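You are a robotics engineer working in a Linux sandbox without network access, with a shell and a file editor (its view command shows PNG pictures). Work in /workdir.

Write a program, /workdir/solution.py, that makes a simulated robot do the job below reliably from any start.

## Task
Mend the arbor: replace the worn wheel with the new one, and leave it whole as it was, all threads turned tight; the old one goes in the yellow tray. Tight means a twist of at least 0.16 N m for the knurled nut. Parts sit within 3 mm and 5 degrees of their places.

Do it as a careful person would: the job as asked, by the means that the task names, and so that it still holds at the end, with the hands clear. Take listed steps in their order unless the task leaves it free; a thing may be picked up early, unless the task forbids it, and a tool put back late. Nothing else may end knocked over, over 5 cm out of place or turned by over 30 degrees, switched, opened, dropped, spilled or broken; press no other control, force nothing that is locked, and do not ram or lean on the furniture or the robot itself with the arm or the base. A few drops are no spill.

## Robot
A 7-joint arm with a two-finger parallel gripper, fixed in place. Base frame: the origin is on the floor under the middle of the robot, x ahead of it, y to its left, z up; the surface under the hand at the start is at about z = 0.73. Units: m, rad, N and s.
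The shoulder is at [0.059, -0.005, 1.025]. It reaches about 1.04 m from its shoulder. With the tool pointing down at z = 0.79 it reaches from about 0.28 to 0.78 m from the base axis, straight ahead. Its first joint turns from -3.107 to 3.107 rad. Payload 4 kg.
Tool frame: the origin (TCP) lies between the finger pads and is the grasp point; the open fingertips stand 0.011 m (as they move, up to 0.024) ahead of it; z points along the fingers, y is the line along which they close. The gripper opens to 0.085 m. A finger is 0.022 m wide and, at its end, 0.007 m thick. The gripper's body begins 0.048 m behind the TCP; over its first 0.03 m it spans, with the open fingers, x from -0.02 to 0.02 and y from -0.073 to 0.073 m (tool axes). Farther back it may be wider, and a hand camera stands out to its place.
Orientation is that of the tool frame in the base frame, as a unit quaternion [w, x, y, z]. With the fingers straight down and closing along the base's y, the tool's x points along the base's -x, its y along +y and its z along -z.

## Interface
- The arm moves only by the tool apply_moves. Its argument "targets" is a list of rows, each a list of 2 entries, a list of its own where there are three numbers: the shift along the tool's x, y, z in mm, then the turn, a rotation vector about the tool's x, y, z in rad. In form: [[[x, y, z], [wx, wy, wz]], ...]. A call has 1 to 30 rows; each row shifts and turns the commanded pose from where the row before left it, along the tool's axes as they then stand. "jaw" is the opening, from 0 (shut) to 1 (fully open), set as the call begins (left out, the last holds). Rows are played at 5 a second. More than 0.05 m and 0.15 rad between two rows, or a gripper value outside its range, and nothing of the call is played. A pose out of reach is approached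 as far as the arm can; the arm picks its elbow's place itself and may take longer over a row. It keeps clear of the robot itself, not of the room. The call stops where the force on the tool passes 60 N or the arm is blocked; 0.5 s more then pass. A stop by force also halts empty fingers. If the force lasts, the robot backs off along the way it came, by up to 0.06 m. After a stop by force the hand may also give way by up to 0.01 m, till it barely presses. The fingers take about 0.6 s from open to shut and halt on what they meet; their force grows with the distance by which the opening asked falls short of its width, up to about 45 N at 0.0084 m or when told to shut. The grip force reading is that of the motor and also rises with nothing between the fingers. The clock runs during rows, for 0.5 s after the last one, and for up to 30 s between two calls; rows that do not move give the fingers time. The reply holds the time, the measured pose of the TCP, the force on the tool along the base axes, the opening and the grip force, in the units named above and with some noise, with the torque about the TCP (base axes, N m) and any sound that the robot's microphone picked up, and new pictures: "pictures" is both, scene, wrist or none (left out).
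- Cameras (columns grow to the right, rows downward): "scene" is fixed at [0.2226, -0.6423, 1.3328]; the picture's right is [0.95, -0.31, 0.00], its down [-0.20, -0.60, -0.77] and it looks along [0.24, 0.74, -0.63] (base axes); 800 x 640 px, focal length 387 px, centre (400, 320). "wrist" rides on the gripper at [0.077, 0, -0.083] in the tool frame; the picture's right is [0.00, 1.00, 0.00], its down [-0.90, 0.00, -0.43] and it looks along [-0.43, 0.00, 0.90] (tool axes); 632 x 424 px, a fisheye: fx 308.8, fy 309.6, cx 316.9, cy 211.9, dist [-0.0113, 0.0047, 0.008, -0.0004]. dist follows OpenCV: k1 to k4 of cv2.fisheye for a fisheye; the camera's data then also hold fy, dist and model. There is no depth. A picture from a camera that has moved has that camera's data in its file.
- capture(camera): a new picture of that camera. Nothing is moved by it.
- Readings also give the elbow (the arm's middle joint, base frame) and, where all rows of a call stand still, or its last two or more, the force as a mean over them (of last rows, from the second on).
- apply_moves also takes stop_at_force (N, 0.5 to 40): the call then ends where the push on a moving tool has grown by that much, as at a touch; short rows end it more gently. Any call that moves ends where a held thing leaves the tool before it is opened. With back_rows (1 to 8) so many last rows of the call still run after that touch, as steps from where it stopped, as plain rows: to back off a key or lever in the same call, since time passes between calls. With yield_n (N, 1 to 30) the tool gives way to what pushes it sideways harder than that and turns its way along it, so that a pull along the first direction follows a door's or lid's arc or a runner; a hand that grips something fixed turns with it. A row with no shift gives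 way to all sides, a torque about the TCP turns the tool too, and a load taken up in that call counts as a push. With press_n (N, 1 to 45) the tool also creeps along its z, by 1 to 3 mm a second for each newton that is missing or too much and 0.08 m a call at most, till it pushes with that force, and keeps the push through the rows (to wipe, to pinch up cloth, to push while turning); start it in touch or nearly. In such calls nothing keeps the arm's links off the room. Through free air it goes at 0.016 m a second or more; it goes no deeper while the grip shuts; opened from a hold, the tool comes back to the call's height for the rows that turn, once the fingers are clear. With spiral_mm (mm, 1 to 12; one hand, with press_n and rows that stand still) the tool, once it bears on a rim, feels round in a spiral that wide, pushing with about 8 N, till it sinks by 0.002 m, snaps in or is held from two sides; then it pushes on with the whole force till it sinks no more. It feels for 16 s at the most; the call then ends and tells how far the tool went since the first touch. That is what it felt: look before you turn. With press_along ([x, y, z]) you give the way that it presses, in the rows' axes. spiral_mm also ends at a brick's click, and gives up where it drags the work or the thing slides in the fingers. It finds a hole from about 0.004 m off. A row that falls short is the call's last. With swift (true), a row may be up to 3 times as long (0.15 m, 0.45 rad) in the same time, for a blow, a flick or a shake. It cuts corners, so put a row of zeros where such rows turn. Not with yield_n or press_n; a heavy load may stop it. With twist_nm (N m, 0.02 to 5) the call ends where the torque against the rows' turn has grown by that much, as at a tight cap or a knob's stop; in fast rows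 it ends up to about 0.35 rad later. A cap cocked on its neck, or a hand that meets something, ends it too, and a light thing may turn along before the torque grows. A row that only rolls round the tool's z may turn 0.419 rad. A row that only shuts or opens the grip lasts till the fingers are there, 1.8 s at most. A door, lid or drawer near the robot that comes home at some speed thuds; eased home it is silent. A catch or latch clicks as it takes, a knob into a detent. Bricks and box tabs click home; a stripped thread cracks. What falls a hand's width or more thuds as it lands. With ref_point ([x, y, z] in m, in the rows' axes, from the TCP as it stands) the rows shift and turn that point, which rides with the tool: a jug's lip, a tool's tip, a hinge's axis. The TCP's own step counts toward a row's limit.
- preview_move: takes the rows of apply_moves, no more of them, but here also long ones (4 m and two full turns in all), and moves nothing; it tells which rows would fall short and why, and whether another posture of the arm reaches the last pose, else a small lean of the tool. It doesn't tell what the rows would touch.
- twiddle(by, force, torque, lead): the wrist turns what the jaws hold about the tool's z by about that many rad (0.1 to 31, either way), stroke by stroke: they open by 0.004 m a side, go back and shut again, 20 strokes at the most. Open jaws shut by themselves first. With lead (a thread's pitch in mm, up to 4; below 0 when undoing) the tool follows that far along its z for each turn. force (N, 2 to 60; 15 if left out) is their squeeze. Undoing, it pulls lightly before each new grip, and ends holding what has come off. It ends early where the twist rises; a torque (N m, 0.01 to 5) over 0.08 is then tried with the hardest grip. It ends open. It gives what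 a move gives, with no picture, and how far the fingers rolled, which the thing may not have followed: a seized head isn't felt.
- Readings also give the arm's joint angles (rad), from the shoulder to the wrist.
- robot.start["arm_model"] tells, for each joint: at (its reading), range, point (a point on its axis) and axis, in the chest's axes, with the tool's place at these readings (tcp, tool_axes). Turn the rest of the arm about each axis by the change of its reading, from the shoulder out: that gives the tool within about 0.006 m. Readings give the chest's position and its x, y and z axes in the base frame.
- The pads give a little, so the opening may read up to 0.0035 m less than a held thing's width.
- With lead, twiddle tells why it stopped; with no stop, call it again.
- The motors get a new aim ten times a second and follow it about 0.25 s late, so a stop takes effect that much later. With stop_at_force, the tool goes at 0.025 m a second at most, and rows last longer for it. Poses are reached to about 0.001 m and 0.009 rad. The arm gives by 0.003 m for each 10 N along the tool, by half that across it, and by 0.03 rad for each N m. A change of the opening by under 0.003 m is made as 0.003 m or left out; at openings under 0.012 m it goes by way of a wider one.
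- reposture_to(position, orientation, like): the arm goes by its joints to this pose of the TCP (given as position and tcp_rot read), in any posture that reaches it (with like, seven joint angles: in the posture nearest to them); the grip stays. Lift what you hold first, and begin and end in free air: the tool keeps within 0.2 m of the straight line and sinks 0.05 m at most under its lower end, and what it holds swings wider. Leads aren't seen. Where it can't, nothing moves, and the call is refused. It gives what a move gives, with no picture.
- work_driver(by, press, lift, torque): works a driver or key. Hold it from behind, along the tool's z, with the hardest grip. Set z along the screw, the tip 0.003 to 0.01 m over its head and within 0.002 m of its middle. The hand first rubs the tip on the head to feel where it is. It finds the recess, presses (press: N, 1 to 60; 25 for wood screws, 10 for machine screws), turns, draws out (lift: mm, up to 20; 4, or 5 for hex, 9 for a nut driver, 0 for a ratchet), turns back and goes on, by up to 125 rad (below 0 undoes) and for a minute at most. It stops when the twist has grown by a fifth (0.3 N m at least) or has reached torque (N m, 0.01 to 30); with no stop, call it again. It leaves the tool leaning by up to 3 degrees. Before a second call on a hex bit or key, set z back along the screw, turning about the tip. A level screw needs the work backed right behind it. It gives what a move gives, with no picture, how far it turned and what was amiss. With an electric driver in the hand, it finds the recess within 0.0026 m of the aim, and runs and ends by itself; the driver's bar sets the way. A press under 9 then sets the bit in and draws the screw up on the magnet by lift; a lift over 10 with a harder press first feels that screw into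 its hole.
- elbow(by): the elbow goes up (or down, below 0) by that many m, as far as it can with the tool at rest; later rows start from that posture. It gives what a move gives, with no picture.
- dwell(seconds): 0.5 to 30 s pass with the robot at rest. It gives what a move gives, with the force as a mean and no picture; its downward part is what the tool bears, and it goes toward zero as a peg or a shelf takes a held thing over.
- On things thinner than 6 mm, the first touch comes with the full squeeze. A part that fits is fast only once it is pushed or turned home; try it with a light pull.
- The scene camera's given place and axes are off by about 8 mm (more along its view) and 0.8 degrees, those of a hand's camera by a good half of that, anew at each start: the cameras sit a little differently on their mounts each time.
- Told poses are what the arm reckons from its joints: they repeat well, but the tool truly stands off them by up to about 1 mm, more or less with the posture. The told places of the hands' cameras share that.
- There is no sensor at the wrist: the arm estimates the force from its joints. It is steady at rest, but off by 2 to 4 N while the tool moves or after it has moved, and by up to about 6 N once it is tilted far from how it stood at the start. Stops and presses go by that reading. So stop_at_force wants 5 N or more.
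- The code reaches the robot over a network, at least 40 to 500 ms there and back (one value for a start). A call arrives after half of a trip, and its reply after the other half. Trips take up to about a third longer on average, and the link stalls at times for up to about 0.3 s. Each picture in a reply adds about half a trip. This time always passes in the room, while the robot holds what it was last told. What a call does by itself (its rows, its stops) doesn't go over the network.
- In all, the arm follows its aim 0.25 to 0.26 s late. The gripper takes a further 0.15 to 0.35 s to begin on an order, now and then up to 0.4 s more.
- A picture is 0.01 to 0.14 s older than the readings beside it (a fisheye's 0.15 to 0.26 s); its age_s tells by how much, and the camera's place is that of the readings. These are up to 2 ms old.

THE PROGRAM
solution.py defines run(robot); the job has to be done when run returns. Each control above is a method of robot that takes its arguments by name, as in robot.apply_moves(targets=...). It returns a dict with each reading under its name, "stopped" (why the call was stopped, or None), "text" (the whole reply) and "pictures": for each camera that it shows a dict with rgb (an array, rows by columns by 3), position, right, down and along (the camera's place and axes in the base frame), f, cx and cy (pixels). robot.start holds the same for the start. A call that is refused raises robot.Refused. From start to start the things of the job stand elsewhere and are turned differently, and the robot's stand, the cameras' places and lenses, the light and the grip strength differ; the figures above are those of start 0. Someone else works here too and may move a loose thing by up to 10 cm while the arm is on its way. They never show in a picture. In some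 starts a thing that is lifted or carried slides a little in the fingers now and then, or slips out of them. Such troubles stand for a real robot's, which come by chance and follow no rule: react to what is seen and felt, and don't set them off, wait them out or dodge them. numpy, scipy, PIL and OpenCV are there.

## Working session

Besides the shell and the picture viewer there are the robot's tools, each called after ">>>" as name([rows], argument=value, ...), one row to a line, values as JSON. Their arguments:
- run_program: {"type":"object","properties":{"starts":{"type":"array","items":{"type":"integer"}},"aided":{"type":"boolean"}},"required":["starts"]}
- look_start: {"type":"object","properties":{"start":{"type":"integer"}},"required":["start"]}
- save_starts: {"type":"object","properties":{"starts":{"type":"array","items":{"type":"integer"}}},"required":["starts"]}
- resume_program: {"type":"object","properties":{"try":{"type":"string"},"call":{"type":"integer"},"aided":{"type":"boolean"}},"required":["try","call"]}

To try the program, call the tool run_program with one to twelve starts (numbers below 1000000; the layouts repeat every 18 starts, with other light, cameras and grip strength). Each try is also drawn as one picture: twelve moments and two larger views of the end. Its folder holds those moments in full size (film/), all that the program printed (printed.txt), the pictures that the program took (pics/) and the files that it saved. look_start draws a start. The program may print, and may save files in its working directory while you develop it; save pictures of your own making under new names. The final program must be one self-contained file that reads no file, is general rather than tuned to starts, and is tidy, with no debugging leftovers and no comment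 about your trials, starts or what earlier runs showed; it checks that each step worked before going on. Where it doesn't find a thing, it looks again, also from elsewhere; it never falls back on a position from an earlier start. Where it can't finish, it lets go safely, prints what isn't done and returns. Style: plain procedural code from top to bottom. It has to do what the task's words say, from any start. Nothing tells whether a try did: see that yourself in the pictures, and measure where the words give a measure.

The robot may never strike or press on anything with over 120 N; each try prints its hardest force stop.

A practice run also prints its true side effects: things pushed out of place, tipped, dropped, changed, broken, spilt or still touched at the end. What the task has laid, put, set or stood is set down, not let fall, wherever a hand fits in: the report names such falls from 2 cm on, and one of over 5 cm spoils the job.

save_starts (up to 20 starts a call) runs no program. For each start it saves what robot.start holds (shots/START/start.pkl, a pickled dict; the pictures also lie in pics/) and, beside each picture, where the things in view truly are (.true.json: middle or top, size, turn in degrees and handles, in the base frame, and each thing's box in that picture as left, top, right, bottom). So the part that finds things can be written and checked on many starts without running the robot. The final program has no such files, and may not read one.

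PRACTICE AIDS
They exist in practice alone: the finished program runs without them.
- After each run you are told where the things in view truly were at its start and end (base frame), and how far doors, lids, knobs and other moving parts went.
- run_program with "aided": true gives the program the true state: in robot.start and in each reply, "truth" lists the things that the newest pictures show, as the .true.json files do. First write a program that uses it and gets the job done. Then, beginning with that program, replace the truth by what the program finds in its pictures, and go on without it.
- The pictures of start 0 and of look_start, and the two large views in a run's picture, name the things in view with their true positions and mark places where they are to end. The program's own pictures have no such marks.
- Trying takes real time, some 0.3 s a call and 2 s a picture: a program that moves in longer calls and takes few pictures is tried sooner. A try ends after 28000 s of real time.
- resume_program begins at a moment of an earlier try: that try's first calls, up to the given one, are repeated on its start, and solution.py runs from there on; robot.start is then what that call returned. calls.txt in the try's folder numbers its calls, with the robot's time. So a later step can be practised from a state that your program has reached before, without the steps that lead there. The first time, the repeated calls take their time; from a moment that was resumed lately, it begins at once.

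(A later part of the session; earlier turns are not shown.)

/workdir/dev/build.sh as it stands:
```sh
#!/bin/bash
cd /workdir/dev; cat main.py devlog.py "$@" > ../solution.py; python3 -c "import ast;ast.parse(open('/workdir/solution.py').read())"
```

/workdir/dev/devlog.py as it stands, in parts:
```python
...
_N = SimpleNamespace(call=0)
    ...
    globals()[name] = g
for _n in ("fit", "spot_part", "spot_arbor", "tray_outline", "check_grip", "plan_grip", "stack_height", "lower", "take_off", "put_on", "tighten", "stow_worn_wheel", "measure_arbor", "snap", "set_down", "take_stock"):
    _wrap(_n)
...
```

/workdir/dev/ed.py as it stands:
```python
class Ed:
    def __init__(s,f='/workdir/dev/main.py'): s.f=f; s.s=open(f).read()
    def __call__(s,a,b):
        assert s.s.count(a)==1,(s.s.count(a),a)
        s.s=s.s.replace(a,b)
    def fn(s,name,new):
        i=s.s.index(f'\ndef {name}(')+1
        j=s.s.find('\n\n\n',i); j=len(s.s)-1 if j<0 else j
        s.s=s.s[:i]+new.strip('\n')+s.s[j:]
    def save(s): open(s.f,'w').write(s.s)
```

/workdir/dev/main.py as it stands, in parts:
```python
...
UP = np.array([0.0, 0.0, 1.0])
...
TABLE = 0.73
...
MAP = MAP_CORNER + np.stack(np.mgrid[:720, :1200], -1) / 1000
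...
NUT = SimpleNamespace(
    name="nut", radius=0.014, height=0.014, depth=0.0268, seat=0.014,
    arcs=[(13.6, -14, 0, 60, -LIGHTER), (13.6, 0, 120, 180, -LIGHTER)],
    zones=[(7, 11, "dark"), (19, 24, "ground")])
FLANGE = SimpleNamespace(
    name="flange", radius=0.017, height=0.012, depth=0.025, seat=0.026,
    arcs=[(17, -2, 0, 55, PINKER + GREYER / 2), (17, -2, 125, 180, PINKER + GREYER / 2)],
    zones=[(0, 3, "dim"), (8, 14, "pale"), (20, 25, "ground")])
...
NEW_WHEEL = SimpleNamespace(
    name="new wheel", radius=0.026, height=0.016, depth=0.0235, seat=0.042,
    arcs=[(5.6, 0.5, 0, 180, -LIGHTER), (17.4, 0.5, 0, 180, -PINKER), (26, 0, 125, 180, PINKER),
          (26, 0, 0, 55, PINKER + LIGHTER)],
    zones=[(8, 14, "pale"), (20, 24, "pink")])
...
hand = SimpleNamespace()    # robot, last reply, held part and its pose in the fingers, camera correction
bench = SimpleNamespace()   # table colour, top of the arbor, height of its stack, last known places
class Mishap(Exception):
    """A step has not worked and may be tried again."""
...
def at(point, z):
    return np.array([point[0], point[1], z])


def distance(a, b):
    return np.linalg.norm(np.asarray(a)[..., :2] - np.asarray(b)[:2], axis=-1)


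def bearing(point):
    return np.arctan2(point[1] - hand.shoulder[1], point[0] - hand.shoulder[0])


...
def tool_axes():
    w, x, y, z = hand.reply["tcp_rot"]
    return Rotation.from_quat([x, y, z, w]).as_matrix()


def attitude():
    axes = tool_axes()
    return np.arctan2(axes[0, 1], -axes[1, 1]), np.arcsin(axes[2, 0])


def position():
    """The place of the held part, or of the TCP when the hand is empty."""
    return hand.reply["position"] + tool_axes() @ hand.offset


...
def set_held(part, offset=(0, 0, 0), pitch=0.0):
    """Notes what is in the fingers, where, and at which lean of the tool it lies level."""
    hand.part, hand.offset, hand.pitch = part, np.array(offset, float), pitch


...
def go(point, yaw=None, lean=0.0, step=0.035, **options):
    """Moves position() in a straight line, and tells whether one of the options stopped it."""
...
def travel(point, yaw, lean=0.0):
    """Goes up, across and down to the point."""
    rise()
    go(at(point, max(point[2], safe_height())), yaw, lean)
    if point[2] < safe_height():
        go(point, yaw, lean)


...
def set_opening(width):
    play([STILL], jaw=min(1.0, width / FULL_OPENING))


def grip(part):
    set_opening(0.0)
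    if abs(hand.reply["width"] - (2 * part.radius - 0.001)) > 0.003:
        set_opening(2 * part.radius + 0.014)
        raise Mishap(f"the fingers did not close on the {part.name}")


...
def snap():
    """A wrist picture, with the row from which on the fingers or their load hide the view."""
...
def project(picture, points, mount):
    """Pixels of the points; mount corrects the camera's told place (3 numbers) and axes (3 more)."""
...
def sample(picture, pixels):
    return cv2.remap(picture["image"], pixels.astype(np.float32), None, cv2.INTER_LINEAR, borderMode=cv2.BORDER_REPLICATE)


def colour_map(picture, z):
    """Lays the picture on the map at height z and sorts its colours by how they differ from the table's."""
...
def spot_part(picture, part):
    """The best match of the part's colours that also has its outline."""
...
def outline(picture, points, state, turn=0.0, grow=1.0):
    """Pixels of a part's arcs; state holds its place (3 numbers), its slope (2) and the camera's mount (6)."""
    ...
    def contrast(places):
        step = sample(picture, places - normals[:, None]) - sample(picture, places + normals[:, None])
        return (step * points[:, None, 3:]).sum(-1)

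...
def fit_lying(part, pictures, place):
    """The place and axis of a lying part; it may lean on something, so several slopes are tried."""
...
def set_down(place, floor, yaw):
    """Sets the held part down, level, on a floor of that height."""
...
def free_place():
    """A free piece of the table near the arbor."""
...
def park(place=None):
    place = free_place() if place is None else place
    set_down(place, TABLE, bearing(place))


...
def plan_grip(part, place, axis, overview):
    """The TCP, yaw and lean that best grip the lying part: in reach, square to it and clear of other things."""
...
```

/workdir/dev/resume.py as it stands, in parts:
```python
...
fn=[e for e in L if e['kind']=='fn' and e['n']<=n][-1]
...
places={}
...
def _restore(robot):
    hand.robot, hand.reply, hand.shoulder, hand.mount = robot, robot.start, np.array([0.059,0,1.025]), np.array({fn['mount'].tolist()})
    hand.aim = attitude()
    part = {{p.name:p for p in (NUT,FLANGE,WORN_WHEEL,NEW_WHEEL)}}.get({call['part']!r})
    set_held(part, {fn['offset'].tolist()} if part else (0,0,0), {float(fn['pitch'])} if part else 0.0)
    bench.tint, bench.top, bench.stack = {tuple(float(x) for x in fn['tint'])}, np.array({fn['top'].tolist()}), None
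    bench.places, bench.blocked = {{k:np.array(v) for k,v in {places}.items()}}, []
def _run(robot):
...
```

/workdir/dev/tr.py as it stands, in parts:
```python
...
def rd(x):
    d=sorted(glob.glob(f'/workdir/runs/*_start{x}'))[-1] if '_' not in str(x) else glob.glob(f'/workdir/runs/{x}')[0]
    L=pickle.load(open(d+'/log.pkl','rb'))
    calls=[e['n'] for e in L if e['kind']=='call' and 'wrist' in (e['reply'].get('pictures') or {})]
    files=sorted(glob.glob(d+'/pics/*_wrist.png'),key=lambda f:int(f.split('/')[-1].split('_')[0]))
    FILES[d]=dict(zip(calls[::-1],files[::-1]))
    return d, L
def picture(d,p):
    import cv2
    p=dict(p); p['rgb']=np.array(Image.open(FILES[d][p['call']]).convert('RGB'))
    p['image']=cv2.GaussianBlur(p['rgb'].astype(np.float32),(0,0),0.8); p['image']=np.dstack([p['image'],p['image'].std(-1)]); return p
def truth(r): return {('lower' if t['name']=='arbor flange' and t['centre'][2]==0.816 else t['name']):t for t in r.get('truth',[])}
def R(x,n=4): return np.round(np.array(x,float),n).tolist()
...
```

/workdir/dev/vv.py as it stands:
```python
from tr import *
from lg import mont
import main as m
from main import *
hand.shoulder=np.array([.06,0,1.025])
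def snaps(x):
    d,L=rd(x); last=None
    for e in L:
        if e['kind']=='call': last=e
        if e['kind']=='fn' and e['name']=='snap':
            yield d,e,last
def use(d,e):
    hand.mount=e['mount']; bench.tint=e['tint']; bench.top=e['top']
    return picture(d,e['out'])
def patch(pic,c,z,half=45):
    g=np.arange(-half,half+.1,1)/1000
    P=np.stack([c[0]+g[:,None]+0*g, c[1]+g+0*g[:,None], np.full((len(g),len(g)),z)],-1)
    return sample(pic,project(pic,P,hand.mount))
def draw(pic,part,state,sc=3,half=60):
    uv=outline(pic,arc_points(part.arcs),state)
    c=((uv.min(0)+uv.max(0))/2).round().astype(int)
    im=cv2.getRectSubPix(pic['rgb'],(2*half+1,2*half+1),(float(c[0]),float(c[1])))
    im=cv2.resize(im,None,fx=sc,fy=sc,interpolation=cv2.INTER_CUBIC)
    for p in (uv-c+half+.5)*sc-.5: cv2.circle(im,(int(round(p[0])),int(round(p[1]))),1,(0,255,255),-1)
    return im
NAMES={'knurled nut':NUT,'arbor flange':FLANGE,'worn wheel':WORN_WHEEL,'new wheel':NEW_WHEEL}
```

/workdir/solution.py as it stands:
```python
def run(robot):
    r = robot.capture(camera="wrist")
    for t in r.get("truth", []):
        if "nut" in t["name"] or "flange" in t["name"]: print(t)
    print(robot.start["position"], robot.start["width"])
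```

View /tmp/a.png

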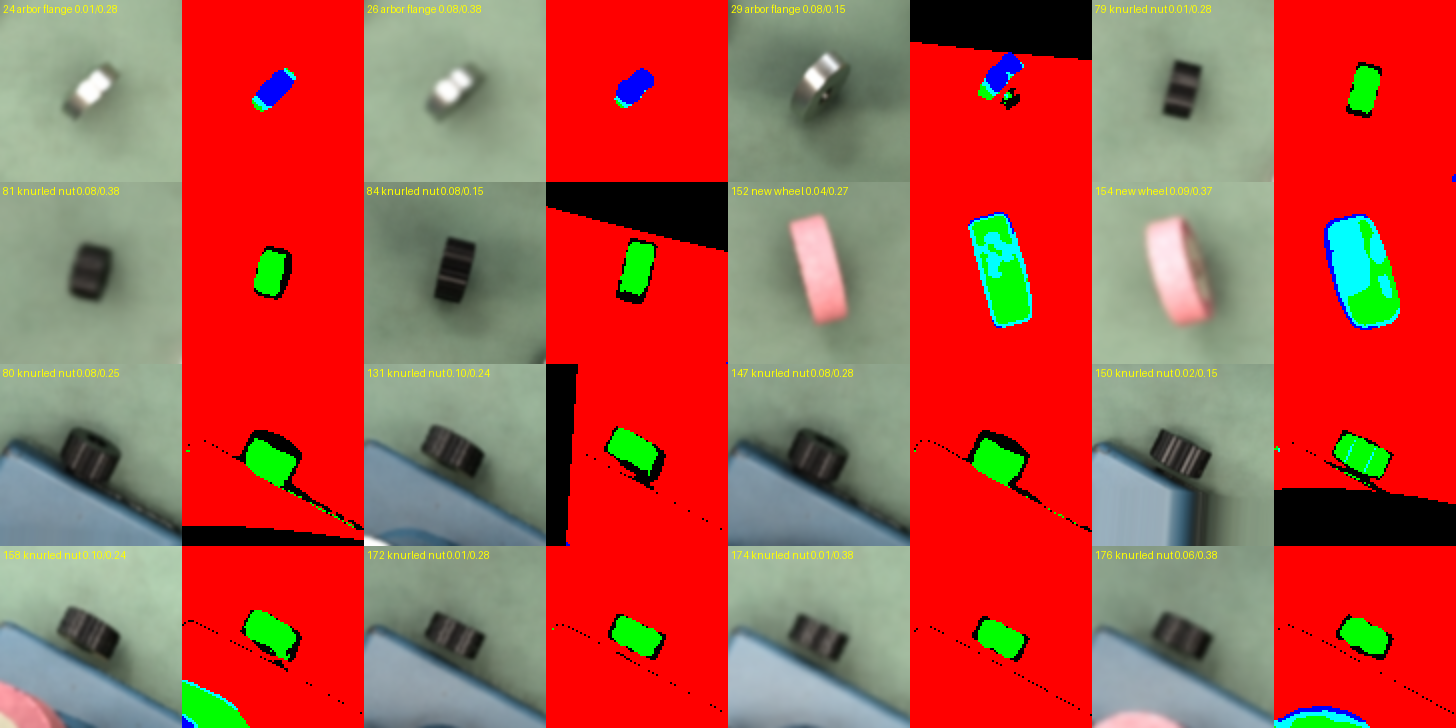

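```bash
cd /workdir/dev; cat > /tmp/e.py <<'EOF'
import sys; sys.path.insert(0,'/workdir/dev')
from ed import Ed
r=Ed()
r('TRIES = 6','TRIES = 8')
r('''# arcs: radius, height, angles from the camera's side, contrast.  zones: radii and colour, seen from above.''',
  '''# arcs: radius, height, angles from the camera's side, contrast.  zones: radii and colour, seen from above.''')
r('depth=0.0268, seat=0.014,','depth=0.0268, seat=0.014, rim="dark",')
r('depth=0.025, seat=0.026,','depth=0.025, seat=0.026, rim="pale",')
r('name="worn wheel", radius=0.026, height=0.016, depth=0.0235, seat=0.042,','name="worn wheel", radius=0.026, height=0.016, depth=0.0235, seat=0.042, rim="brown",')
r('name="new wheel", radius=0.026, height=0.016, depth=0.0235, seat=0.042,','name="new wheel", radius=0.026, height=0.016, depth=0.0235, seat=0.042, rim="pink",')
r('''            bench.places[part.name], bench.stack = position(), None
''','''            bench.places[part.name], bench.stack = position(), None
            bench.fallen.add(part.name)
''')
r('''def search(name, spot):''','''def standing_outline(picture, part):
    """The middle and the axis' yaw of the nearest patch that looks like the part standing on its rim."""
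    colours, eye = colour_map(picture, TABLE + part.radius), picture["position"]
    count, labels = cv2.connectedComponents(cv2.morphologyEx(1 - colours["ground"], cv2.MORPH_OPEN, np.ones((5, 5))))
    found = []
    for label in range(1, count):
        patch = labels == label
        middle, size, angle = cv2.minAreaRect(MAP[patch].astype(np.float32))
        slack = 0.005 + 2 * part.radius * distance(middle, eye) / (eye[2] - TABLE)
        if (1.3 * part.radius < max(size) < 2 * part.radius + slack and min(size) < part.height + slack
                and colours[part.rim][patch].mean() > 0.4):
            found.append((np.array(middle), np.radians(angle) + (np.pi / 2 if size[0] > size[1] else 0.0)))
    return min(found, key=lambda outline: distance(outline[0], eye), default=(None, None))


def shows_flat_face(picture, place):
    """Tells the flange's evenly lit underside from its dome, which mirrors the room."""
    x, y = np.mgrid[-14:15, -14:15] / 1000
    ring = np.stack([x, y, 0 * x], -1)[np.abs(np.hypot(x, y) - 0.011) < 0.003]
    light = np.log(sample(picture, project(picture, place + ring[None], hand.mount))[0, :, 1] + 8)
    slope = ring + UP
    return np.std(light - slope @ np.linalg.lstsq(slope, light, rcond=None)[0]) < 0.075


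def search(name, spot):''')
r('''def frame(yaw, lean=0.0):''','''def nearer_way(yaw, point):
    """Of yaw and its opposite, the one for which the hand turns less at that point."""
    return bearing(point) + (yaw - bearing(point) + np.pi / 2) % np.pi - np.pi / 2


def frame(yaw, lean=0.0):''')
r('''    yaw = np.radians(angle) + (np.pi / 2 if size[0] > size[1] else 0.0) - bearing(middle)
''','''    yaw = np.radians(angle) + (np.pi / 2 if size[0] > size[1] else 0.0)
''')
r('''bearing(middle) + (yaw + np.pi / 2) % np.pi - np.pi / 2, whole''','''nearer_way(yaw, middle), whole''')
r.fn('pick_up','''
def close_in(part, place, tcp, yaw, lean):
    """Comes in along the fingers and grips the part, which is at that place."""
    back = -0.045 * frame(yaw, lean)[:, 2]
    go(tcp + back, yaw, lean)
    set_opening(2 * part.radius + 0.012)
    for _ in range(2):
        if not go(tcp, yaw, lean, step=0.004, stop_at_force=7):
            break
    if position()[2] > tcp[2] + 0.003:
        bench.blocked.append(yaw)
        go(tcp + back, yaw, lean)
        raise Mishap(f"the fingers do not get round the {part.name}")
    grip(part)
    bench.blocked.clear()
    set_held(part, tool_axes().T @ (place - position()) * [1, 0, 1])


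def turning_yaw(place):
    """The yaw at which the hand can lean either way without nearing the arbor."""
    return nearer_way(np.arctan2(place[1] - bench.top[1], place[0] - bench.top[0]) + np.pi / 2, place)


def tip(part, middle, yaw, first, last, place):
    """Grips the part with the hand at the first lean, and sets it down at the place at the last lean."""
    along = frame(yaw, first)[:, 2]
    tcp = middle - along * (part.depth - part.height / 2) + 0.008 * abs(first) * UP
    travel(tcp - 0.055 * along, yaw, first)
    close_in(part, middle, tcp, yaw, first)
    set_held(part, hand.offset + frame(0.0, last).T @ UP * (part.height - part.radius), last)
    set_down(place, TABLE, turning_yaw(place))


def turn_over():
    """Turns the held part over on the table: on to its rim, and from there on to its other face."""
    part, place = hand.part, free_place()
    park(place)
    tip(part, at(bench.places[part.name], TABLE + part.height / 2), turning_yaw(place), -0.55, 1.0, place)
    tip(part, at(place, TABLE + part.radius), turning_yaw(place), 0.0, 0.8, place)


def find_lying(part):
    """Searches for the part, and lays it flat if it has fallen on to its rim."""
    try:
        return search(part.name, lambda picture: spot_part(picture, part))
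    except Mishap:
        if part.name not in bench.fallen:
            raise
    place = free_place()
    middle, yaw = standing_outline(search(part.name, lambda picture: standing_outline(picture, part)[0])[1], part)
    tip(part, at(middle, TABLE + part.radius), nearer_way(yaw, middle), 0.0, 0.8, place)
    return search(part.name, lambda picture: spot_part(picture, part))


def pick_up(part):
    """Finds the part wherever it lies, takes a second look from just above it and grips it."""
    found, overview = find_lying(part)
    pictures, place = [overview], at(found, TABLE + 0.004 + part.height)
    for _ in range(4):
        place, axis = fit_lying(part, pictures, place)
        tcp, yaw, lean = plan_grip(part, place, axis, overview)
        if len(pictures) > 1 and np.abs(np.subtract(attitude(), (yaw, lean))).max() < 0.3:
            break
        travel(tcp - 0.055 * frame(yaw, lean)[:, 2], yaw, lean)
        pictures.append(snap())
    close_in(part, place, tcp, yaw, lean)
    axis = tool_axes().T @ axis
    hand.pitch = np.arctan2(axis[0], -axis[2])
    go(position() - 0.045 * tool_axes()[:, 2])
    if part is FLANGE and part.name in bench.fallen and shows_flat_face(pictures[-1], place):
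        turn_over()
        raise Mishap("the flange lay upside down")
''')
r('''        if position()[2] > start[2] + 0.0025:
            raise''','''        if position()[2] > start[2] + 0.0025:
            if part.name in bench.fallen:
                turn_over()
            raise''')
r('''bench.places, bench.blocked = {}, []''','''bench.places, bench.fallen, bench.blocked = {}, set(), []''')
r.save()
EOF
python3 /tmp/e.py
sed -i 's/    bench.places, bench.blocked = {{k:np.array(v)/    bench.fallen = set()\n&/' resume.py
sed -i 's/"set_down", "take_stock"/"set_down", "take_stock", "standing_outline", "shows_flat_face", "tip"/' devlog.py
cat > t13.py <<'EOF'
from vv import *
for run in sys.argv[1:]:
  for d,e,last in snaps(run):
    T=truth(last['reply'])
    for name,part in NAMES.items():
        if name in T and 60<T[name]['tilt']<120:
            c=np.array(T[name]['centre']); pic=use(d,e)
            off=distance(pic['position'],c); h=pic['position'][2]-c[2]
            if off>0.2 or last['n']>260: continue
            mid,yaw=standing_outline(pic,part)
            print(last['n'],name,f'{off:.2f} {h:.2f}',None if mid is None else (R((mid-c[:2])*1000,1),round(np.degrees(yaw)%180)),'flat:',spot_part(pic,part))
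EOF
python3 t13.py 017_start56 016_start1023
```

```text
24 arbor flange 0.01 0.28 ([-0.8, 0.2], 45) flat: None
26 arbor flange 0.08 0.38 ([-112.1, 212.0], 150) flat: None
29 arbor flange 0.08 0.15 None flat: None
79 knurled nut 0.01 0.28 ([-0.5, -0.3], 79) flat: None
81 knurled nut 0.08 0.38 ([-0.1, 0.2], 72) flat: None
84 knurled nut 0.08 0.15 ([-0.7, 0.1], 76) flat: None
152 new wheel 0.04 0.27 ([-1.8, 0.7], 104) flat: None
154 new wheel 0.09 0.37 ([-0.6, -1.8], 105) flat: None
157 new wheel 0.10 0.14 None flat: None
80 knurled nut 0.08 0.25 ([1.5, 0.0], 153) flat: [ 0.585 -0.036]
131 knurled nut 0.10 0.24 ([0.6, -1.4], 150) flat: None
147 knurled nut 0.08 0.28 ([1.3, -0.9], 153) flat: None
150 knurled nut 0.02 0.15 ([1.8, -2.4], 153) flat: None
158 knurled nut 0.10 0.24 ([-0.5, -0.6], 149) flat: None
172 knurled nut 0.01 0.28 ([0.2, -0.3], 155) flat: None
174 knurled nut 0.01 0.38 ([0.8, -0.4], 153) flat: None
176 knurled nut 0.06 0.38 ([0.5, -0.2], 151) flat: None
184 knurled nut 0.12 0.38 ([1.8, 0.2], 149) flat: [ 0.586 -0.037]
186 knurled nut 0.02 0.28 ([-0.0, -0.6], 151) flat: None
194 knurled nut 0.01 0.28 ([0.3, -0.4], 153) flat: None
196 knurled nut 0.01 0.38 ([0.6, -0.3], 153) flat: None
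198 knurled nut 0.06 0.38 ([1.3, -0.4], 153) flat: None
206 knurled nut 0.12 0.39 ([1.6, -1.3], 151) flat: [ 0.586 -0.037]
208 knurled nut 0.02 0.28 ([0.1, -0.3], 153) flat: None
216 knurled nut 0.01 0.28 ([0.3, -0.4], 153) flat: None
218 knurled nut 0.01 0.38 ([0.6, -0.3], 153) flat: [0.608 0.417]
222 knurled nut 0.06 0.38 ([0.5, -0.0], 151) flat: None
230 knurled nut 0.12 0.38 ([2.1, 0.7], 150) flat: [ 0.586 -0.036]
232 knurled nut 0.02 0.28 ([-0.3, -1.1], 153) flat: None
240 knurled nut 0.01 0.28 ([0.1, -0.3], 153) flat: None
242 knurled nut 0.01 0.38 ([0.4, -0.7], 153) flat: None
244 knurled nut 0.06 0.38 ([0.8, -0.1], 152) flat: None
252 knurled nut 0.12 0.38 ([0.5, -1.5], 153) flat: [ 0.584 -0.037]
254 knurled nut 0.02 0.28 ([-0.6, -0.7], 153) flat: None
```

```bash
cd /workdir/dev; cat > /tmp/sab.py <<'EOF'
_put_on = put_on
_N.done = False
def _stand(part):
    pick_up(part); place = free_place(); park(place)
    tip(part, at(bench.places[part.name], TABLE + part.height / 2), turning_yaw(place), -0.55, 1.0, place)
def _flip(part):
    pick_up(part); turn_over()
def put_on(part):
    if not _N.done:
        _N.done = True
        mode = int(bench.top[0] * 1e5) % 5
        print("mode", mode)
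        for p in (FLANGE, NUT):
            try:
                if mode <= 2: _flip(p)
                elif mode == 3: _stand(p)
            except Mishap as m: print("sabotage failed", m)
            bench.fallen.add(p.name)
        if mode == 4:
            _stand(NEW_WHEEL); bench.fallen.add(NEW_WHEEL.name)
    return _put_on(part)
EOF
./build.sh /tmp/sab.py
```

```text
(no output)
```

>>> run_program(starts=[1003,1009,1012,1021,1022,1023,1024,1039,1042,1044,2003,2007], aided=true)

```text
start 1003: the program ran to its end; ended at 1049 s after 457 calls; force stops 0; side effects: none; picture: runs/020_start1003/film.png
truly, at the start (base frame, m): arbor middle [0.74, 0.005, 0.796], turned -47.0 degrees; new wheel middle [0.66, 0.232, 0.747], turned -159.0 degrees; arbor flange middle [0.74, 0.005, 0.844], turned -47.0 degrees; knurled nut middle [0.74, 0.005, 0.857], turned -47.0 degrees; worn wheel middle [0.74, 0.005, 0.83], turned -47.0 degrees; tray top [0.753, -0.187, 0.734], turned -123.0 degrees
truly, at the end (base frame, m): arbor middle [0.74, 0.005, 0.796], turned -47.0 degrees; new wheel middle [0.74, 0.005, 0.83], turned 21.0 degrees; arbor flange middle [0.74, 0.005, 0.844], turned 45.0 degrees; knurled nut middle [0.74, 0.005, 0.857], turned 104.0 degrees; worn wheel middle [0.753, -0.186, 0.742], turned -80.0 degrees; tray top [0.753, -0.187, 0.734], turned -123.0 degrees; yellow tray middle [0.753, -0.187, 0.745], turned -123.0 degrees
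mode 4
Trying again: the new wheel slipped out of the fingers.
Trying again: the nut slipped out of the fingers.
Trying again: the nut's thread has not caught.
Done: the new wheel is on, the nut is tight and the worn wheel is in the tray.

start 1009: the program ran to its end; ended at 754 s after 365 calls; force stops 0; side effects: none; picture: runs/020_start1009/film.png
truly, at the start (base frame, m): arbor middle [0.754, -0.11, 0.796], turned -150.0 degrees; new wheel middle [0.68, 0.043, 0.747], turned 128.0 degrees; arbor flange middle [0.754, -0.11, 0.844], turned -150.0 degrees; knurled nut middle [0.754, -0.11, 0.857], turned -150.0 degrees; worn wheel middle [0.754, -0.11, 0.83], turned -150.0 degrees; tray top [0.709, -0.343, 0.734], turned -90.0 degrees; wheel board middle [0.71, 0.157, 0.74], turned -66.0 degrees
truly, at the end (base frame, m): arbor middle [0.754, -0.11, 0.796], turned -150.0 degrees; new wheel middle [0.754, -0.11, 0.83], turned 110.0 degrees; arbor flange middle [0.754, -0.11, 0.844], turned -58.0 degrees; knurled nut middle [0.754, -0.11, 0.857], turned -44.0 degrees; worn wheel middle [0.709, -0.341, 0.742], turned -135.0 degrees; tray top [0.709, -0.343, 0.734], turned -90.0 degrees; yellow tray middle [0.709, -0.343, 0.745], turned -90.0 degrees
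Trying again: the nut slipped out of the fingers.
Trying again: the worn wheel slipped out of the fingers.
mode 4
Trying again: the new wheel slipped out of the fingers.
Done: the new wheel is on, the nut is tight and the worn wheel is in the tray.

start 1012: the program ran to its end; ended at 834 s after 401 calls; force stops 0; side effects: none; picture: runs/020_start1012/film.png
truly, at the start (base frame, m): arbor middle [0.675, -0.137, 0.796], turned -61.0 degrees; new wheel middle [0.778, 0.06, 0.746], turned -127.0 degrees; arbor flange middle [0.675, -0.137, 0.844], turned -61.0 degrees; knurled nut middle [0.675, -0.137, 0.857], turned -61.0 degrees; worn wheel middle [0.675, -0.137, 0.83], turned -61.0 degrees; tray top [0.7, -0.359, 0.734], turned -93.0 degrees
truly, at the end (base frame, m): arbor middle [0.675, -0.137, 0.796], turned -61.0 degrees; new wheel middle [0.675, -0.137, 0.83], turned -90.0 degrees; arbor flange middle [0.675, -0.137, 0.844], turned 35.0 degrees; knurled nut middle [0.675, -0.137, 0.857], turned 141.0 degrees; worn wheel middle [0.701, -0.359, 0.742], turned -49.0 degrees; tray top [0.701, -0.359, 0.734], turned -93.0 degrees; yellow tray middle [0.701, -0.359, 0.745], turned -93.0 degrees
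mode 2
sabotage failed the flange is not where it was seen
Trying again: the nut's thread has not caught.
Done: the new wheel is on, the nut is tight and the worn wheel is in the tray.

start 1021: the program ran to its end; ended at 945 s after 457 calls; force stops 0; side effects: none; picture: runs/020_start1021/film.png
truly, at the start (base frame, m): arbor middle [0.74, 0.005, 0.796], turned -47.0 degrees; new wheel middle [0.66, 0.232, 0.747], turned -159.0 degrees; arbor flange middle [0.74, 0.005, 0.844], turned -47.0 degrees; knurled nut middle [0.74, 0.005, 0.857], turned -47.0 degrees; worn wheel middle [0.74, 0.005, 0.83], turned -47.0 degrees; tray top [0.753, -0.187, 0.734], turned -123.0 degrees
truly, at the end (base frame, m): arbor middle [0.74, 0.005, 0.796], turned -47.0 degrees; new wheel middle [0.74, 0.005, 0.83], turned -68.0 degrees; arbor flange middle [0.74, 0.005, 0.844], turned 24.0 degrees; knurled nut middle [0.74, 0.005, 0.857], turned -75.0 degrees; worn wheel middle [0.752, -0.187, 0.742], turned -80.0 degrees; tray top [0.753, -0.187, 0.734], turned -123.0 degrees; yellow tray middle [0.753, -0.187, 0.745], turned -123.0 degrees
mode 2
Trying again: the flange lay upside down.
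Trying again: the nut's thread has not caught.
Done: the new wheel is on, the nut is tight and the worn wheel is in the tray.

start 1022: the program ran to its end; ended at 638 s after 319 calls; force stops 0; side effects: none; picture: runs/020_start1022/film.png
truly, at the start (base frame, m): arbor middle [0.543, -0.043, 0.796], turned -94.0 degrees; new wheel middle [0.524, 0.208, 0.747], turned 133.0 degrees; arbor flange middle [0.543, -0.043, 0.844], turned -94.0 degrees; knurled nut middle [0.543, -0.043, 0.857], turned -94.0 degrees; worn wheel middle [0.543, -0.043, 0.83], turned -94.0 degrees; tray top [0.624, -0.217, 0.734], turned -68.0 degrees; wheel board middle [0.563, 0.184, 0.74], turned -99.0 degrees; yellow tray middle [0.624, -0.217, 0.745], turned -68.0 degrees
truly, at the end (base frame, m): arbor middle [0.543, -0.043, 0.796], turned -94.0 degrees; new wheel middle [0.543, -0.043, 0.83], turned -168.0 degrees; arbor flange middle [0.503, 0.128, 0.745], turned 41.0 degrees; knurled nut middle [0.423, 0.021, 0.737], turned 170.0 degrees; worn wheel middle [0.626, -0.216, 0.742], turned -63.0 degrees; tray top [0.624, -0.218, 0.734], turned -68.0 degrees; wheel board middle [0.563, 0.184, 0.74], turned -99.0 degrees; yellow tray middle [0.624, -0.218, 0.745], turned -68.0 degrees; end stop middle [0.825, 0.005, 0.752], turned -103.0 degrees
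mode 1
sabotage failed something is in the way of the flange
sabotage failed the flange slipped out of the fingers
Trying again: something is in the way of the flange.
Trying again: something is in the way of the flange.
Trying again: something is in the way of the flange.
Trying again: something is in the way of the flange.
Trying again: something is in the way of the flange.
Trying again: something is in the way of the flange.
Trying again: something is in the way of the flange.
Stopped: something is in the way of the flange. Not done: put the flange on, put the nut on, tighten the nut, check the tray.

start 1023: the program ran to its end; ended at 923 s after 489 calls; force stops 0; side effects: none; picture: runs/020_start1023/film.png
truly, at the start (base frame, m): arbor middle [0.651, -0.043, 0.796], turned -119.0 degrees; new wheel middle [0.517, 0.224, 0.747], turned -57.0 degrees; arbor flange middle [0.651, -0.043, 0.844], turned -119.0 degrees; knurled nut middle [0.651, -0.043, 0.857], turned -119.0 degrees; worn wheel middle [0.651, -0.043, 0.83], turned -119.0 degrees; tray top [0.53, -0.293, 0.734], turned -64.0 degrees; wheel board middle [0.557, 0.201, 0.74], turned -123.0 degrees; black plug middle [0.606, 0.429, 0.737], turned 90.0 degrees
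truly, at the end (base frame, m): arbor middle [0.651, -0.043, 0.796], turned -119.0 degrees; new wheel middle [0.65, -0.043, 0.83], turned 96.0 degrees; arbor flange middle [0.65, -0.043, 0.844], turned -22.0 degrees; knurled nut middle [0.651, -0.043, 0.857], turned 20.0 degrees; worn wheel middle [0.53, -0.293, 0.742], turned -84.0 degrees; tray top [0.53, -0.293, 0.734], turned -64.0 degrees; yellow tray middle [0.53, -0.293, 0.745], turned -64.0 degrees
mode 0
sabotage failed the flange slipped out of the fingers
sabotage failed the fingers did not close on the nut
Trying again: the new wheel slipped out of the fingers.
Trying again: the new wheel slipped out of the fingers.
Trying again: the nut slipped out of the fingers.
Trying again: the nut slipped out of the fingers.
Trying again: the nut slipped out of the fingers.
Done: the new wheel is on, the nut is tight and the worn wheel is in the tray.

start 1024: the program ran to its end; ended at 698 s after 337 calls; force stops 0; side effects: none; picture: runs/020_start1024/film.png
truly, at the start (base frame, m): arbor middle [0.715, -0.103, 0.796], turned -48.0 degrees; new wheel middle [0.683, 0.043, 0.747], turned 158.0 degrees; arbor flange middle [0.715, -0.103, 0.844], turned -48.0 degrees; knurled nut middle [0.715, -0.103, 0.857], turned -48.0 degrees; worn wheel middle [0.715, -0.103, 0.83], turned -48.0 degrees; tray top [0.707, -0.281, 0.734], turned -81.0 degrees; wheel board middle [0.724, 0.145, 0.74], turned -71.0 degrees
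truly, at the end (base frame, m): arbor middle [0.715, -0.103, 0.796], turned -48.0 degrees; new wheel middle [0.715, -0.103, 0.83], turned 130.0 degrees; arbor flange middle [0.715, -0.103, 0.844], turned 40.0 degrees; knurled nut middle [0.715, -0.103, 0.857], turned -56.0 degrees; worn wheel middle [0.708, -0.279, 0.742], turned -30.0 degrees; tray top [0.708, -0.281, 0.734], turned -81.0 degrees; yellow tray middle [0.708, -0.281, 0.745], turned -81.0 degrees
mode 4
Done: the new wheel is on, the nut is tight and the worn wheel is in the tray.

start 1039: the program ran to its end; ended at 650 s after 338 calls; force stops 0; side effects: none; picture: runs/020_start1039/film.png
truly, at the start (base frame, m): arbor middle [0.74, 0.005, 0.796], turned -47.0 degrees; new wheel middle [0.66, 0.232, 0.747], turned -159.0 degrees; arbor flange middle [0.74, 0.005, 0.844], turned -47.0 degrees; knurled nut middle [0.74, 0.005, 0.857], turned -47.0 degrees; worn wheel middle [0.74, 0.005, 0.83], turned -47.0 degrees; tray top [0.753, -0.187, 0.734], turned -123.0 degrees; yellow tray middle [0.753, -0.187, 0.745], turned -123.0 degrees
truly, at the end (base frame, m): arbor middle [0.74, 0.004, 0.796], turned -47.0 degrees; new wheel middle [0.74, 0.004, 0.83], turned 44.0 degrees; arbor flange middle [0.74, 0.004, 0.844], turned 44.0 degrees; knurled nut middle [0.74, 0.004, 0.857], turned -73.0 degrees; worn wheel middle [0.755, -0.189, 0.742], turned -79.0 degrees; tray top [0.754, -0.187, 0.734], turned -123.0 degrees; yellow tray middle [0.754, -0.187, 0.745], turned -123.0 degrees
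mode 4
Done: the new wheel is on, the nut is tight and the worn wheel is in the tray.

start 1042: the program ran to its end; ended at 1186 s after 670 calls; force stops 0; side effects: none; picture: runs/020_start1042/film.png
truly, at the start (base frame, m): arbor middle [0.715, -0.103, 0.796], turned -48.0 degrees; new wheel middle [0.683, 0.043, 0.747], turned 158.0 degrees; arbor flange middle [0.715, -0.103, 0.844], turned -48.0 degrees; knurled nut middle [0.715, -0.103, 0.857], turned -48.0 degrees; worn wheel middle [0.715, -0.103, 0.83], turned -48.0 degrees; tray top [0.707, -0.281, 0.734], turned -81.0 degrees; wheel board middle [0.724, 0.145, 0.74], turned -71.0 degrees
truly, at the end (base frame, m): arbor middle [0.715, -0.103, 0.796], turned -48.0 degrees; new wheel middle [0.715, -0.103, 0.83], turned -106.0 degrees; arbor flange middle [0.715, -0.103, 0.844], turned 34.0 degrees; knurled nut middle [0.715, -0.103, 0.857], turned 144.0 degrees; worn wheel middle [0.706, -0.281, 0.742], turned -32.0 degrees; tray top [0.708, -0.281, 0.734], turned -81.0 degrees; yellow tray middle [0.708, -0.281, 0.745], turned -81.0 degrees
mode 2
sabotage failed the nut slipped out of the fingers
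Trying again: the new wheel slipped out of the fingers.
Trying again: the flange lay upside down.
Trying again: the flange slipped out of the fingers.
Trying again: the flange slipped out of the fingers.
Trying again: the nut slipped out of the fingers.
Trying again: the nut slipped out of the fingers.
Trying again: the nut slipped out of the fingers.
Trying again: the arm was stopped on its way.
Trying again: the nut slipped out of the fingers.
Trying again: the nut slipped out of the fingers.
Trying again: the nut slipped out of the fingers.
Done: the new wheel is on, the nut is tight and the worn wheel is in the tray.

start 1044: the program ran to its end; ended at 776 s after 397 calls; force stops 0; side effects: none; picture: runs/020_start1044/film.png
truly, at the start (base frame, m): arbor middle [0.569, 0.021, 0.796], turned -80.0 degrees; new wheel middle [0.49, 0.233, 0.747], turned -4.0 degrees; arbor flange middle [0.569, 0.021, 0.844], turned -80.0 degrees; knurled nut middle [0.569, 0.021, 0.857], turned -80.0 degrees; worn wheel middle [0.569, 0.021, 0.83], turned -80.0 degrees; tray top [0.51, -0.231, 0.734], turned -98.0 degrees; wheel board middle [0.53, 0.241, 0.74], turned -110.0 degrees; yellow tray middle [0.51, -0.231, 0.745], turned -98.0 degrees; end stop middle [0.775, 0.005, 0.752], turned -103.0 degrees
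truly, at the end (base frame, m): arbor middle [0.569, 0.021, 0.796], turned -80.0 degrees; new wheel middle [0.569, 0.021, 0.83], turned 90.0 degrees; arbor flange middle [0.569, 0.021, 0.844], turned 21.0 degrees; knurled nut middle [0.569, 0.021, 0.857], turned -134.0 degrees; worn wheel middle [0.511, -0.232, 0.742], turned -90.0 degrees; tray top [0.51, -0.231, 0.734], turned -98.0 degrees; yellow tray middle [0.51, -0.231, 0.745], turned -98.0 degrees
mode 1
sabotage failed the fingers did not close on the flange
Trying again: the nut's thread has not caught.
Done: the new wheel is on, the nut is tight and the worn wheel is in the tray.

start 2003: the program ran to its end; ended at 841 s after 474 calls; force stops 8, the hardest at 73 N; side effects: none; picture: runs/020_start2003/film.png
truly, at the start (base frame, m): arbor middle [0.666, 0.065, 0.796], turned -104.0 degrees; new wheel middle [0.55, 0.191, 0.747], turned -97.0 degrees; arbor flange middle [0.666, 0.065, 0.844], turned -104.0 degrees; knurled nut middle [0.666, 0.065, 0.857], turned -104.0 degrees; worn wheel middle [0.666, 0.065, 0.83], turned -104.0 degrees; tray top [0.62, -0.144, 0.734], turned -103.0 degrees; yellow tray middle [0.62, -0.144, 0.745], turned -103.0 degrees
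truly, at the end (base frame, m): arbor middle [0.666, 0.064, 0.796], turned -104.0 degrees; new wheel middle [0.666, 0.065, 0.83], turned -43.0 degrees; arbor flange middle [0.667, 0.065, 0.844], turned 82.0 degrees; knurled nut middle [0.604, 0.085, 0.744], turned 162.0 degrees; worn wheel middle [0.622, -0.144, 0.742], turned -123.0 degrees; tray top [0.621, -0.144, 0.734], turned -103.0 degrees; wheel board middle [0.606, 0.268, 0.74], turned -100.0 degrees; yellow tray middle [0.621, -0.144, 0.745], turned -103.0 degrees; end stop middle [0.825, 0.055, 0.752], turned -103.0 degrees
Trying again: the flange slipped out of the fingers.
mode 1
sabotage failed the flange lay upside down
sabotage failed the nut slipped out of the fingers
Trying again: the arm was stopped on its way.
Trying again: the arm was stopped on its way.
Trying again: the arm was stopped on its way.
Trying again: the arm was stopped on its way.
Trying again: the arm was stopped on its way.
Trying again: the arm was stopped on its way.
Trying again: the arm was stopped on its way.
Trying again: the arm was stopped on its way.
Stopped: the arm was stopped on its way. Not done: put the nut on, tighten the nut, check the tray.

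start 2007: the program ran to its end; ended at 811 s after 430 calls; force stops 0; side effects: none; picture: runs/020_start2007/film.png
truly, at the start (base frame, m): arbor middle [0.765, -0.058, 0.796], turned -43.0 degrees; new wheel middle [0.7, 0.225, 0.747], turned 178.0 degrees; arbor flange middle [0.765, -0.058, 0.844], turned -43.0 degrees; knurled nut middle [0.765, -0.058, 0.857], turned -43.0 degrees; worn wheel middle [0.765, -0.058, 0.83], turned -43.0 degrees; tray top [0.676, -0.287, 0.734], turned -72.0 degrees
truly, at the end (base frame, m): arbor middle [0.765, -0.059, 0.796], turned -43.0 degrees; new wheel middle [0.764, -0.059, 0.83], turned 159.0 degrees; arbor flange middle [0.764, -0.059, 0.844], turned 45.0 degrees; knurled nut middle [0.765, -0.059, 0.857], turned -31.0 degrees; worn wheel middle [0.676, -0.288, 0.742], turned -24.0 degrees; tray top [0.676, -0.287, 0.734], turned -72.0 degrees; yellow tray middle [0.676, -0.287, 0.745], turned -72.0 degrees
mode 4
Trying again: the new wheel slipped out of the fingers.
Trying again: the nut slipped out of the fingers.
Done: the new wheel is on, the nut is tight and the worn wheel is in the tray.
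```

```bash
cd /workdir/dev; python3 t9.py 020 | sed 's/the //g; s/slipped out of fingers/SLIP/g; s/retry>//g' | cut -c1-1500
```

```text
start1003 tilts [0, 0, 0, 180] Tz [0.47, 0.5, 0.11] [188 new wheel SLIP] at[0.577, -0.158, 0.886] put_on>put_on>pick_up>find_lying>tip>set_down>travel>rise ->new wheel[0.558, -0.133, 0.738]/180 [258 nut SLIP] at[0.581, 0.005, 0.903] put_on>put_on>slide_on>travel>rise ->knurled nut[0.609, -0.079, 0.744]/90 [358 nut's thread has not caught]
start1009 tilts [0, 0, 0, 180] Tz [0.18, -0.01, 0.49] [71 nut SLIP] at[0.715, -0.103, 0.904] take_off>park>set_down>travel ->knurled nut[0.645, -0.119, 0.737]/0 [103 worn wheel slipped out of finger] at[0.755, -0.109, 0.894] take_off>lift_off ->worn wheel[0.651, -0.303, 0.908]/0 [214 new wheel SLIP] at[0.602, 0.027, 0.798] put_on>put_on>pick_up ->new wheel[0.602, 0.034, 0.738]/180
start1012 tilts [0, 0, 0, 0] Tz [0.83, 0.42, 0.19] [275 nut's thread has not caught]
start1021 tilts [0, 0, 0, 0] Tz [0.27, 0.04, 0.45] [276 flange lay upside down] [353 nut's thread has not caught]
start1022 tilts [0, 146, 0, 0] Tz [] [151 something is in way of flange] [237 something is in way of flange] [247 something is in way of flange] [257 something is in way of flange] [267 something is in way of flange] [277 something is in way of flange] [287 something is in way of flange] [297 something is in way of flange] [307 something is in way of flange] [314 something is in way of flange]
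start1023 tilts [0, 0, 0, 0] Tz [0.05, 0.28, 0.34] [159 fingers did not close on nut] [176 new wheel SLIP] at[0.515, 0.223, 0.808] put_on>put_on>pick_up ->new wheel[0.516, 0.227, 0.747]/0 [195 new wheel SLIP] at[0.625, 0.009, 0.9] put_on>put_on>slide_on>travel ->new wheel[0.602, 0.061, 0.738]/0 [266 nut SLIP] at[0.426, -0.044, 0.803] put_on>put_on>pick_up ->knurled nut[0.418, -0.13, 0.744]/90 [323 nut SLIP] at[0.488, -0.031, 0.805] put_on>put_on>pick_up ->knurled nut[0.489, -0.028, 0.737]/0 [341 nut SLIP] at[0.489, -0.028, 0.803] put_on>put_on>pick_up ->knurled nut[0.488, -0.029, 0.744]/90
start1024 tilts [0, 0, 0, 180] Tz [0.16, 0.04, 0.39]
start1039 tilts [0, 0, 0, 180] Tz [0.43, -0.03, 0.43]
start1042 tilts [0, 0, 0, 0] Tz [0.33, 0.09, 0.53] [203 nut SLIP] at[0.574, -0.061, 0.875] put_on>turn_over>tip>set_down>travel>rise ->knurled nut[0.565, -0.079, 0.737]/180 [229 new wheel SLIP] at[0.685, 0.042, 0.902] put_on>put_on>slide_on>travel>rise ->new wheel[0.681, 0.042, 0.747]/0 [303 flange lay upside down] [314 flange SLIP] at[0.575, 0.004, 0.801] put_on>put_on>pick_up ->arbor flange[0.573, 0.009, 0.736]/0 [332 flange SLIP] at[0.575, 0.007, 0.801] put_on>put_on>pick_up ->arbor flange[0.571, 0.014, 0.736]/0 [378 nut SLIP] at[0.638, -0.091, 0.903] put_on>put_on>slide_on>travel ->knurled nut[0.625, -0.405, 0.744]/90 [419 nut SLIP] at[0.571, -0.076, 0.904] put_on>put_on>pick_up>find_lying>tip>set_down>travel ->knurled nut[0.597, -0.196, 0.737]/180 [453 nut SLIP] at[0.577, -0.067, 0.768] put_on>put_on>slide_on>turn_over>park>set_down>lower [454 arm was stopped on its way] [473 nut SLIP] at[0.574, -0.065, 0.903] put_on>put_on>slide_on>travel>rise ->knurled nut[0.575, 0.011, 0.744]/90 ->knurled nut[0.575, 0.011, 0.744]/90 [517 nut SLIP] at[0.572, -0.081, 0.802] put_on>put_on>pick_up>find_lying>tip>set_down>travel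 ->knurled nut[0.544, -0.166, 0.737]/180 [561 nut SLIP] at[0.578, -0.048, 0.911] put_on>put_on>slide_on>turn_over>tip>set_down>travel>rise ->knurled nut[0.647, 0.029, 0.737]/0
start1044 tilts [0, 0, 0, 0] Tz [0.14, 0.02, 0.36] [155 fingers did not close on flange] [301 nut's thread has not caught]
start2003 tilts [90, 0, 0, 0] Tz [] [91 flange SLIP] at[0.523, -0.034, 0.901] take_off>park>set_down>travel ->arbor flange[0.591, -0.006, 0.736]/180 [175 arm was stopped on its way] [263 arm was stopped on its way] [293 arm was stopped on its way] [323 arm was stopped on its way] [352 arm was stopped on its way] [381 arm was stopped on its way] [411 arm was stopped on its way] [441 arm was stopped on its way] [471 arm was stopped on its way]
start2007 tilts [0, 0, 0, 180] Tz [0.08, 0.6, 0.25] [188 new wheel SLIP] at[0.59, 0.024, 0.917] put_on>put_on>pick_up>find_lying>tip>set_down>travel>rise ->new wheel[0.594, 0.024, 0.756]/90 [294 nut SLIP] at[0.605, -0.046, 0.804] put_on>put_on>pick_up ->knurled nut[0.603, -0.045, 0.744]/90
```

```bash
cd /workdir/dev; python3 - <<'EOF'
from tr import *
for run in ('020_start1042','020_start1023'):
    d,L=rd(run); C=[e for e in L if e['kind']=='call' and 'position' in e['reply']]
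    held=None
    for a,b in zip(C,C[1:]):
        if b['part'] and not a['part']: t0=a['reply']['time_s']; g=a['reply']; n0=a['n']
        if a['part'] and not b['part']:
            r=a['reply']
            print(run[-4:],n0,a['n'],a['part'],f"t0 {t0:.0f} dur {r['time_s']-t0:.1f} grip w{g['width']} f{g['gripper_force']} z{g['position'][2]} -> w{r['width']} z{r['position'][2]}",(r['stopped'] or '')[:45], [l for l in r['text'].split('\n') if 'sound' in l or 'thud' in l])
EOF
```

```text
1042 70 74 nut t0 166 dur 11.1 grip w0.0273 f36.2 z0.8905 -> w0.0273 z0.7586 stopped in row 17: the force on the tool chan []
1042 90 94 flange t0 202 dur 9.9 grip w0.0337 f36.0 z0.8631 -> w0.0337 z0.755 stopped in row 18: the force on the tool chan []
1042 107 113 worn wheel t0 233 dur 12.8 grip w0.0513 f35.8 z0.8461 -> w0.0513 z0.7582 stopped in row 19: the force on the tool chan []
1042 132 139 flange t0 276 dur 11.6 grip w0.0332 f35.0 z0.7557 -> w0.0332 z0.7558 stopped in row 17: the force on the tool chan []
1042 147 151 flange t0 301 dur 10.6 grip w0.0332 f34.5 z0.7574 -> w0.0328 z0.759 stopped in row 18: the force on the tool chan []
1042 159 163 flange t0 325 dur 9.5 grip w0.0328 f35.6 z0.7659 -> w0.0328 z0.7563 stopped in row 19: the force on the tool chan []
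1042 175 182 nut t0 352 dur 11.2 grip w0.0273 f35.7 z0.7575 -> w0.0273 z0.7578 stopped in row 17: the force on the tool chan []
1042 190 194 nut t0 377 dur 11.0 grip w0.0279 f36.0 z0.758 -> w0.0279 z0.7544 stopped in row 19: the force on the tool chan []
1042 202 203 nut t0 401 dur 1.2 grip w0.0279 f35.7 z0.7633 -> w0.0 z0.8754 stopped in row 4: the held thing left the too []
1042 227 229 new wheel t0 442 dur 2.6 grip w0.0519 f35.3 z0.7638 -> w0.0407 z0.9022 stopped in row 4: the held thing left the too ['heard: thud']
1042 244 251 new wheel t0 470 dur 11.9 grip w0.0517 f35.3 z0.7631 -> w0.0517 z0.8464 stopped in row 19: the force on the tool chan []
1042 269 277 flange t0 510 dur 12.7 grip w0.0341 f35.8 z0.7569 -> w0.0341 z0.757 stopped in row 3: the force on the tool chang []
1042 285 289 flange t0 536 dur 10.7 grip w0.0337 f35.2 z0.7569 -> w0.0332 z0.7564 stopped in row 18: the force on the tool chan []
1042 297 301 flange t0 561 dur 9.4 grip w0.0332 f36.1 z0.7657 -> w0.0332 z0.7593 stopped in row 18: the force on the tool chan []
1042 313 314 flange t0 588 dur 1.1 grip w0.0341 f35.5 z0.7558 -> w0.0 z0.801 stopped in row 3: the held thing left the too []
1042 331 332 flange t0 616 dur 1.2 grip w0.0337 f36.0 z0.7556 -> w0.0229 z0.8014 stopped in row 3: the held thing left the too []
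1042 349 357 flange t0 644 dur 12.4 grip w0.0337 f35.3 z0.7554 -> w0.0332 z0.8633 stopped in row 7: the force on the tool chang []
1042 375 378 nut t0 683 dur 4.6 grip w0.0273 f36.0 z0.7579 -> w0.0 z0.9029 stopped in row 6: the held thing left the too ['heard: thud']
1042 417 419 nut t0 744 dur 5.3 grip w0.0275 f36.0 z0.7633 -> w0.0 z0.9037 stopped in row 13: the held thing left the to ['heard: thud']
1042 437 453 nut t0 776 dur 30.9 grip w0.0275 f35.6 z0.7582 -> w0.0 z0.7685 stopped in row 14: the force on the tool chan []
1042 471 473 nut t0 832 dur 2.5 grip w0.0268 f35.8 z0.7572 -> w0.0 z0.9034 stopped in row 4: the held thing left the too ['heard: thud']
1042 514 517 nut t0 892 dur 5.3 grip w0.0279 f35.3 z0.7634 -> w0.0 z0.8021 stopped in row 4: the held thing left the too []
1042 536 552 nut t0 925 dur 31.1 grip w0.0275 f35.8 z0.7575 -> w0.0275 z0.7579 stopped in row 17: the force on the tool chan []
1042 560 561 nut t0 970 dur 1.5 grip w0.0273 f36.0 z0.7575 -> w0.0 z0.9111 stopped in row 6: the held thing left the too []
1042 579 590 nut t0 1000 dur 19.1 grip w0.0279 f36.5 z0.7579 -> w0.0279 z0.8865  []
1023 69 73 nut t0 166 dur 11.9 grip w0.0272 f45.0 z0.8892 -> w0.0272 z0.7564 stopped in row 19: the force on the tool chan []
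1023 89 93 flange t0 204 dur 10.2 grip w0.034 f44.6 z0.8636 -> w0.034 z0.7553 stopped in row 18: the force on the tool chan []
1023 106 112 worn wheel t0 237 dur 14.3 grip w0.0516 f44.1 z0.8461 -> w0.0512 z0.7583 stopped in row 18: the force on the tool chan []
1023 131 132 flange t0 286 dur 1.4 grip w0.0335 f44.8 z0.7565 -> w0.0 z0.8015 stopped in row 3: the held thing left the too []
1023 143 150 nut t0 304 dur 11.6 grip w0.0272 f44.4 z0.7585 -> w0.0272 z0.7582 stopped in row 17: the force on the tool chan []
1023 175 176 new wheel t0 362 dur 1.4 grip w0.0516 f44.0 z0.7638 -> w0.0296 z0.8078 stopped in row 3: the held thing left the too []
1023 192 195 new wheel t0 394 dur 5.1 grip w0.0512 f44.3 z0.7628 -> w0.0 z0.9005 stopped in row 8: the held thing left the too ['heard: thud']
1023 212 220 new wheel t0 428 dur 14.7 grip w0.0516 f45.0 z0.7542 -> w0.0512 z0.8462 stopped in row 7: the force on the tool chang []
1023 238 245 flange t0 473 dur 12.5 grip w0.0332 f44.7 z0.7556 -> w0.0332 z0.8636 stopped in row 15: the force on the tool chan []
1023 265 266 nut t0 516 dur 1.3 grip w0.0276 f44.9 z0.758 -> w0.0 z0.8029 stopped in row 3: the held thing left the too []
1023 306 310 nut t0 578 dur 11.4 grip w0.0281 f45.0 z0.7634 -> w0.0276 z0.7581 stopped in row 18: the force on the tool chan []
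1023 322 323 nut t0 609 dur 1.3 grip w0.0281 f44.2 z0.7594 -> w0.0 z0.8053 stopped in row 3: the held thing left the too []
1023 340 341 nut t0 637 dur 1.2 grip w0.0276 f44.9 z0.758 -> w0.0 z0.8029 stopped in row 3: the held thing left the too []
1023 379 383 nut t0 698 dur 10.1 grip w0.0281 f44.8 z0.7636 -> w0.0276 z0.7576 stopped in row 18: the force on the tool chan []
1023 395 406 nut t0 728 dur 20.9 grip w0.0281 f44.7 z0.7577 -> w0.0276 z0.8857  []
```

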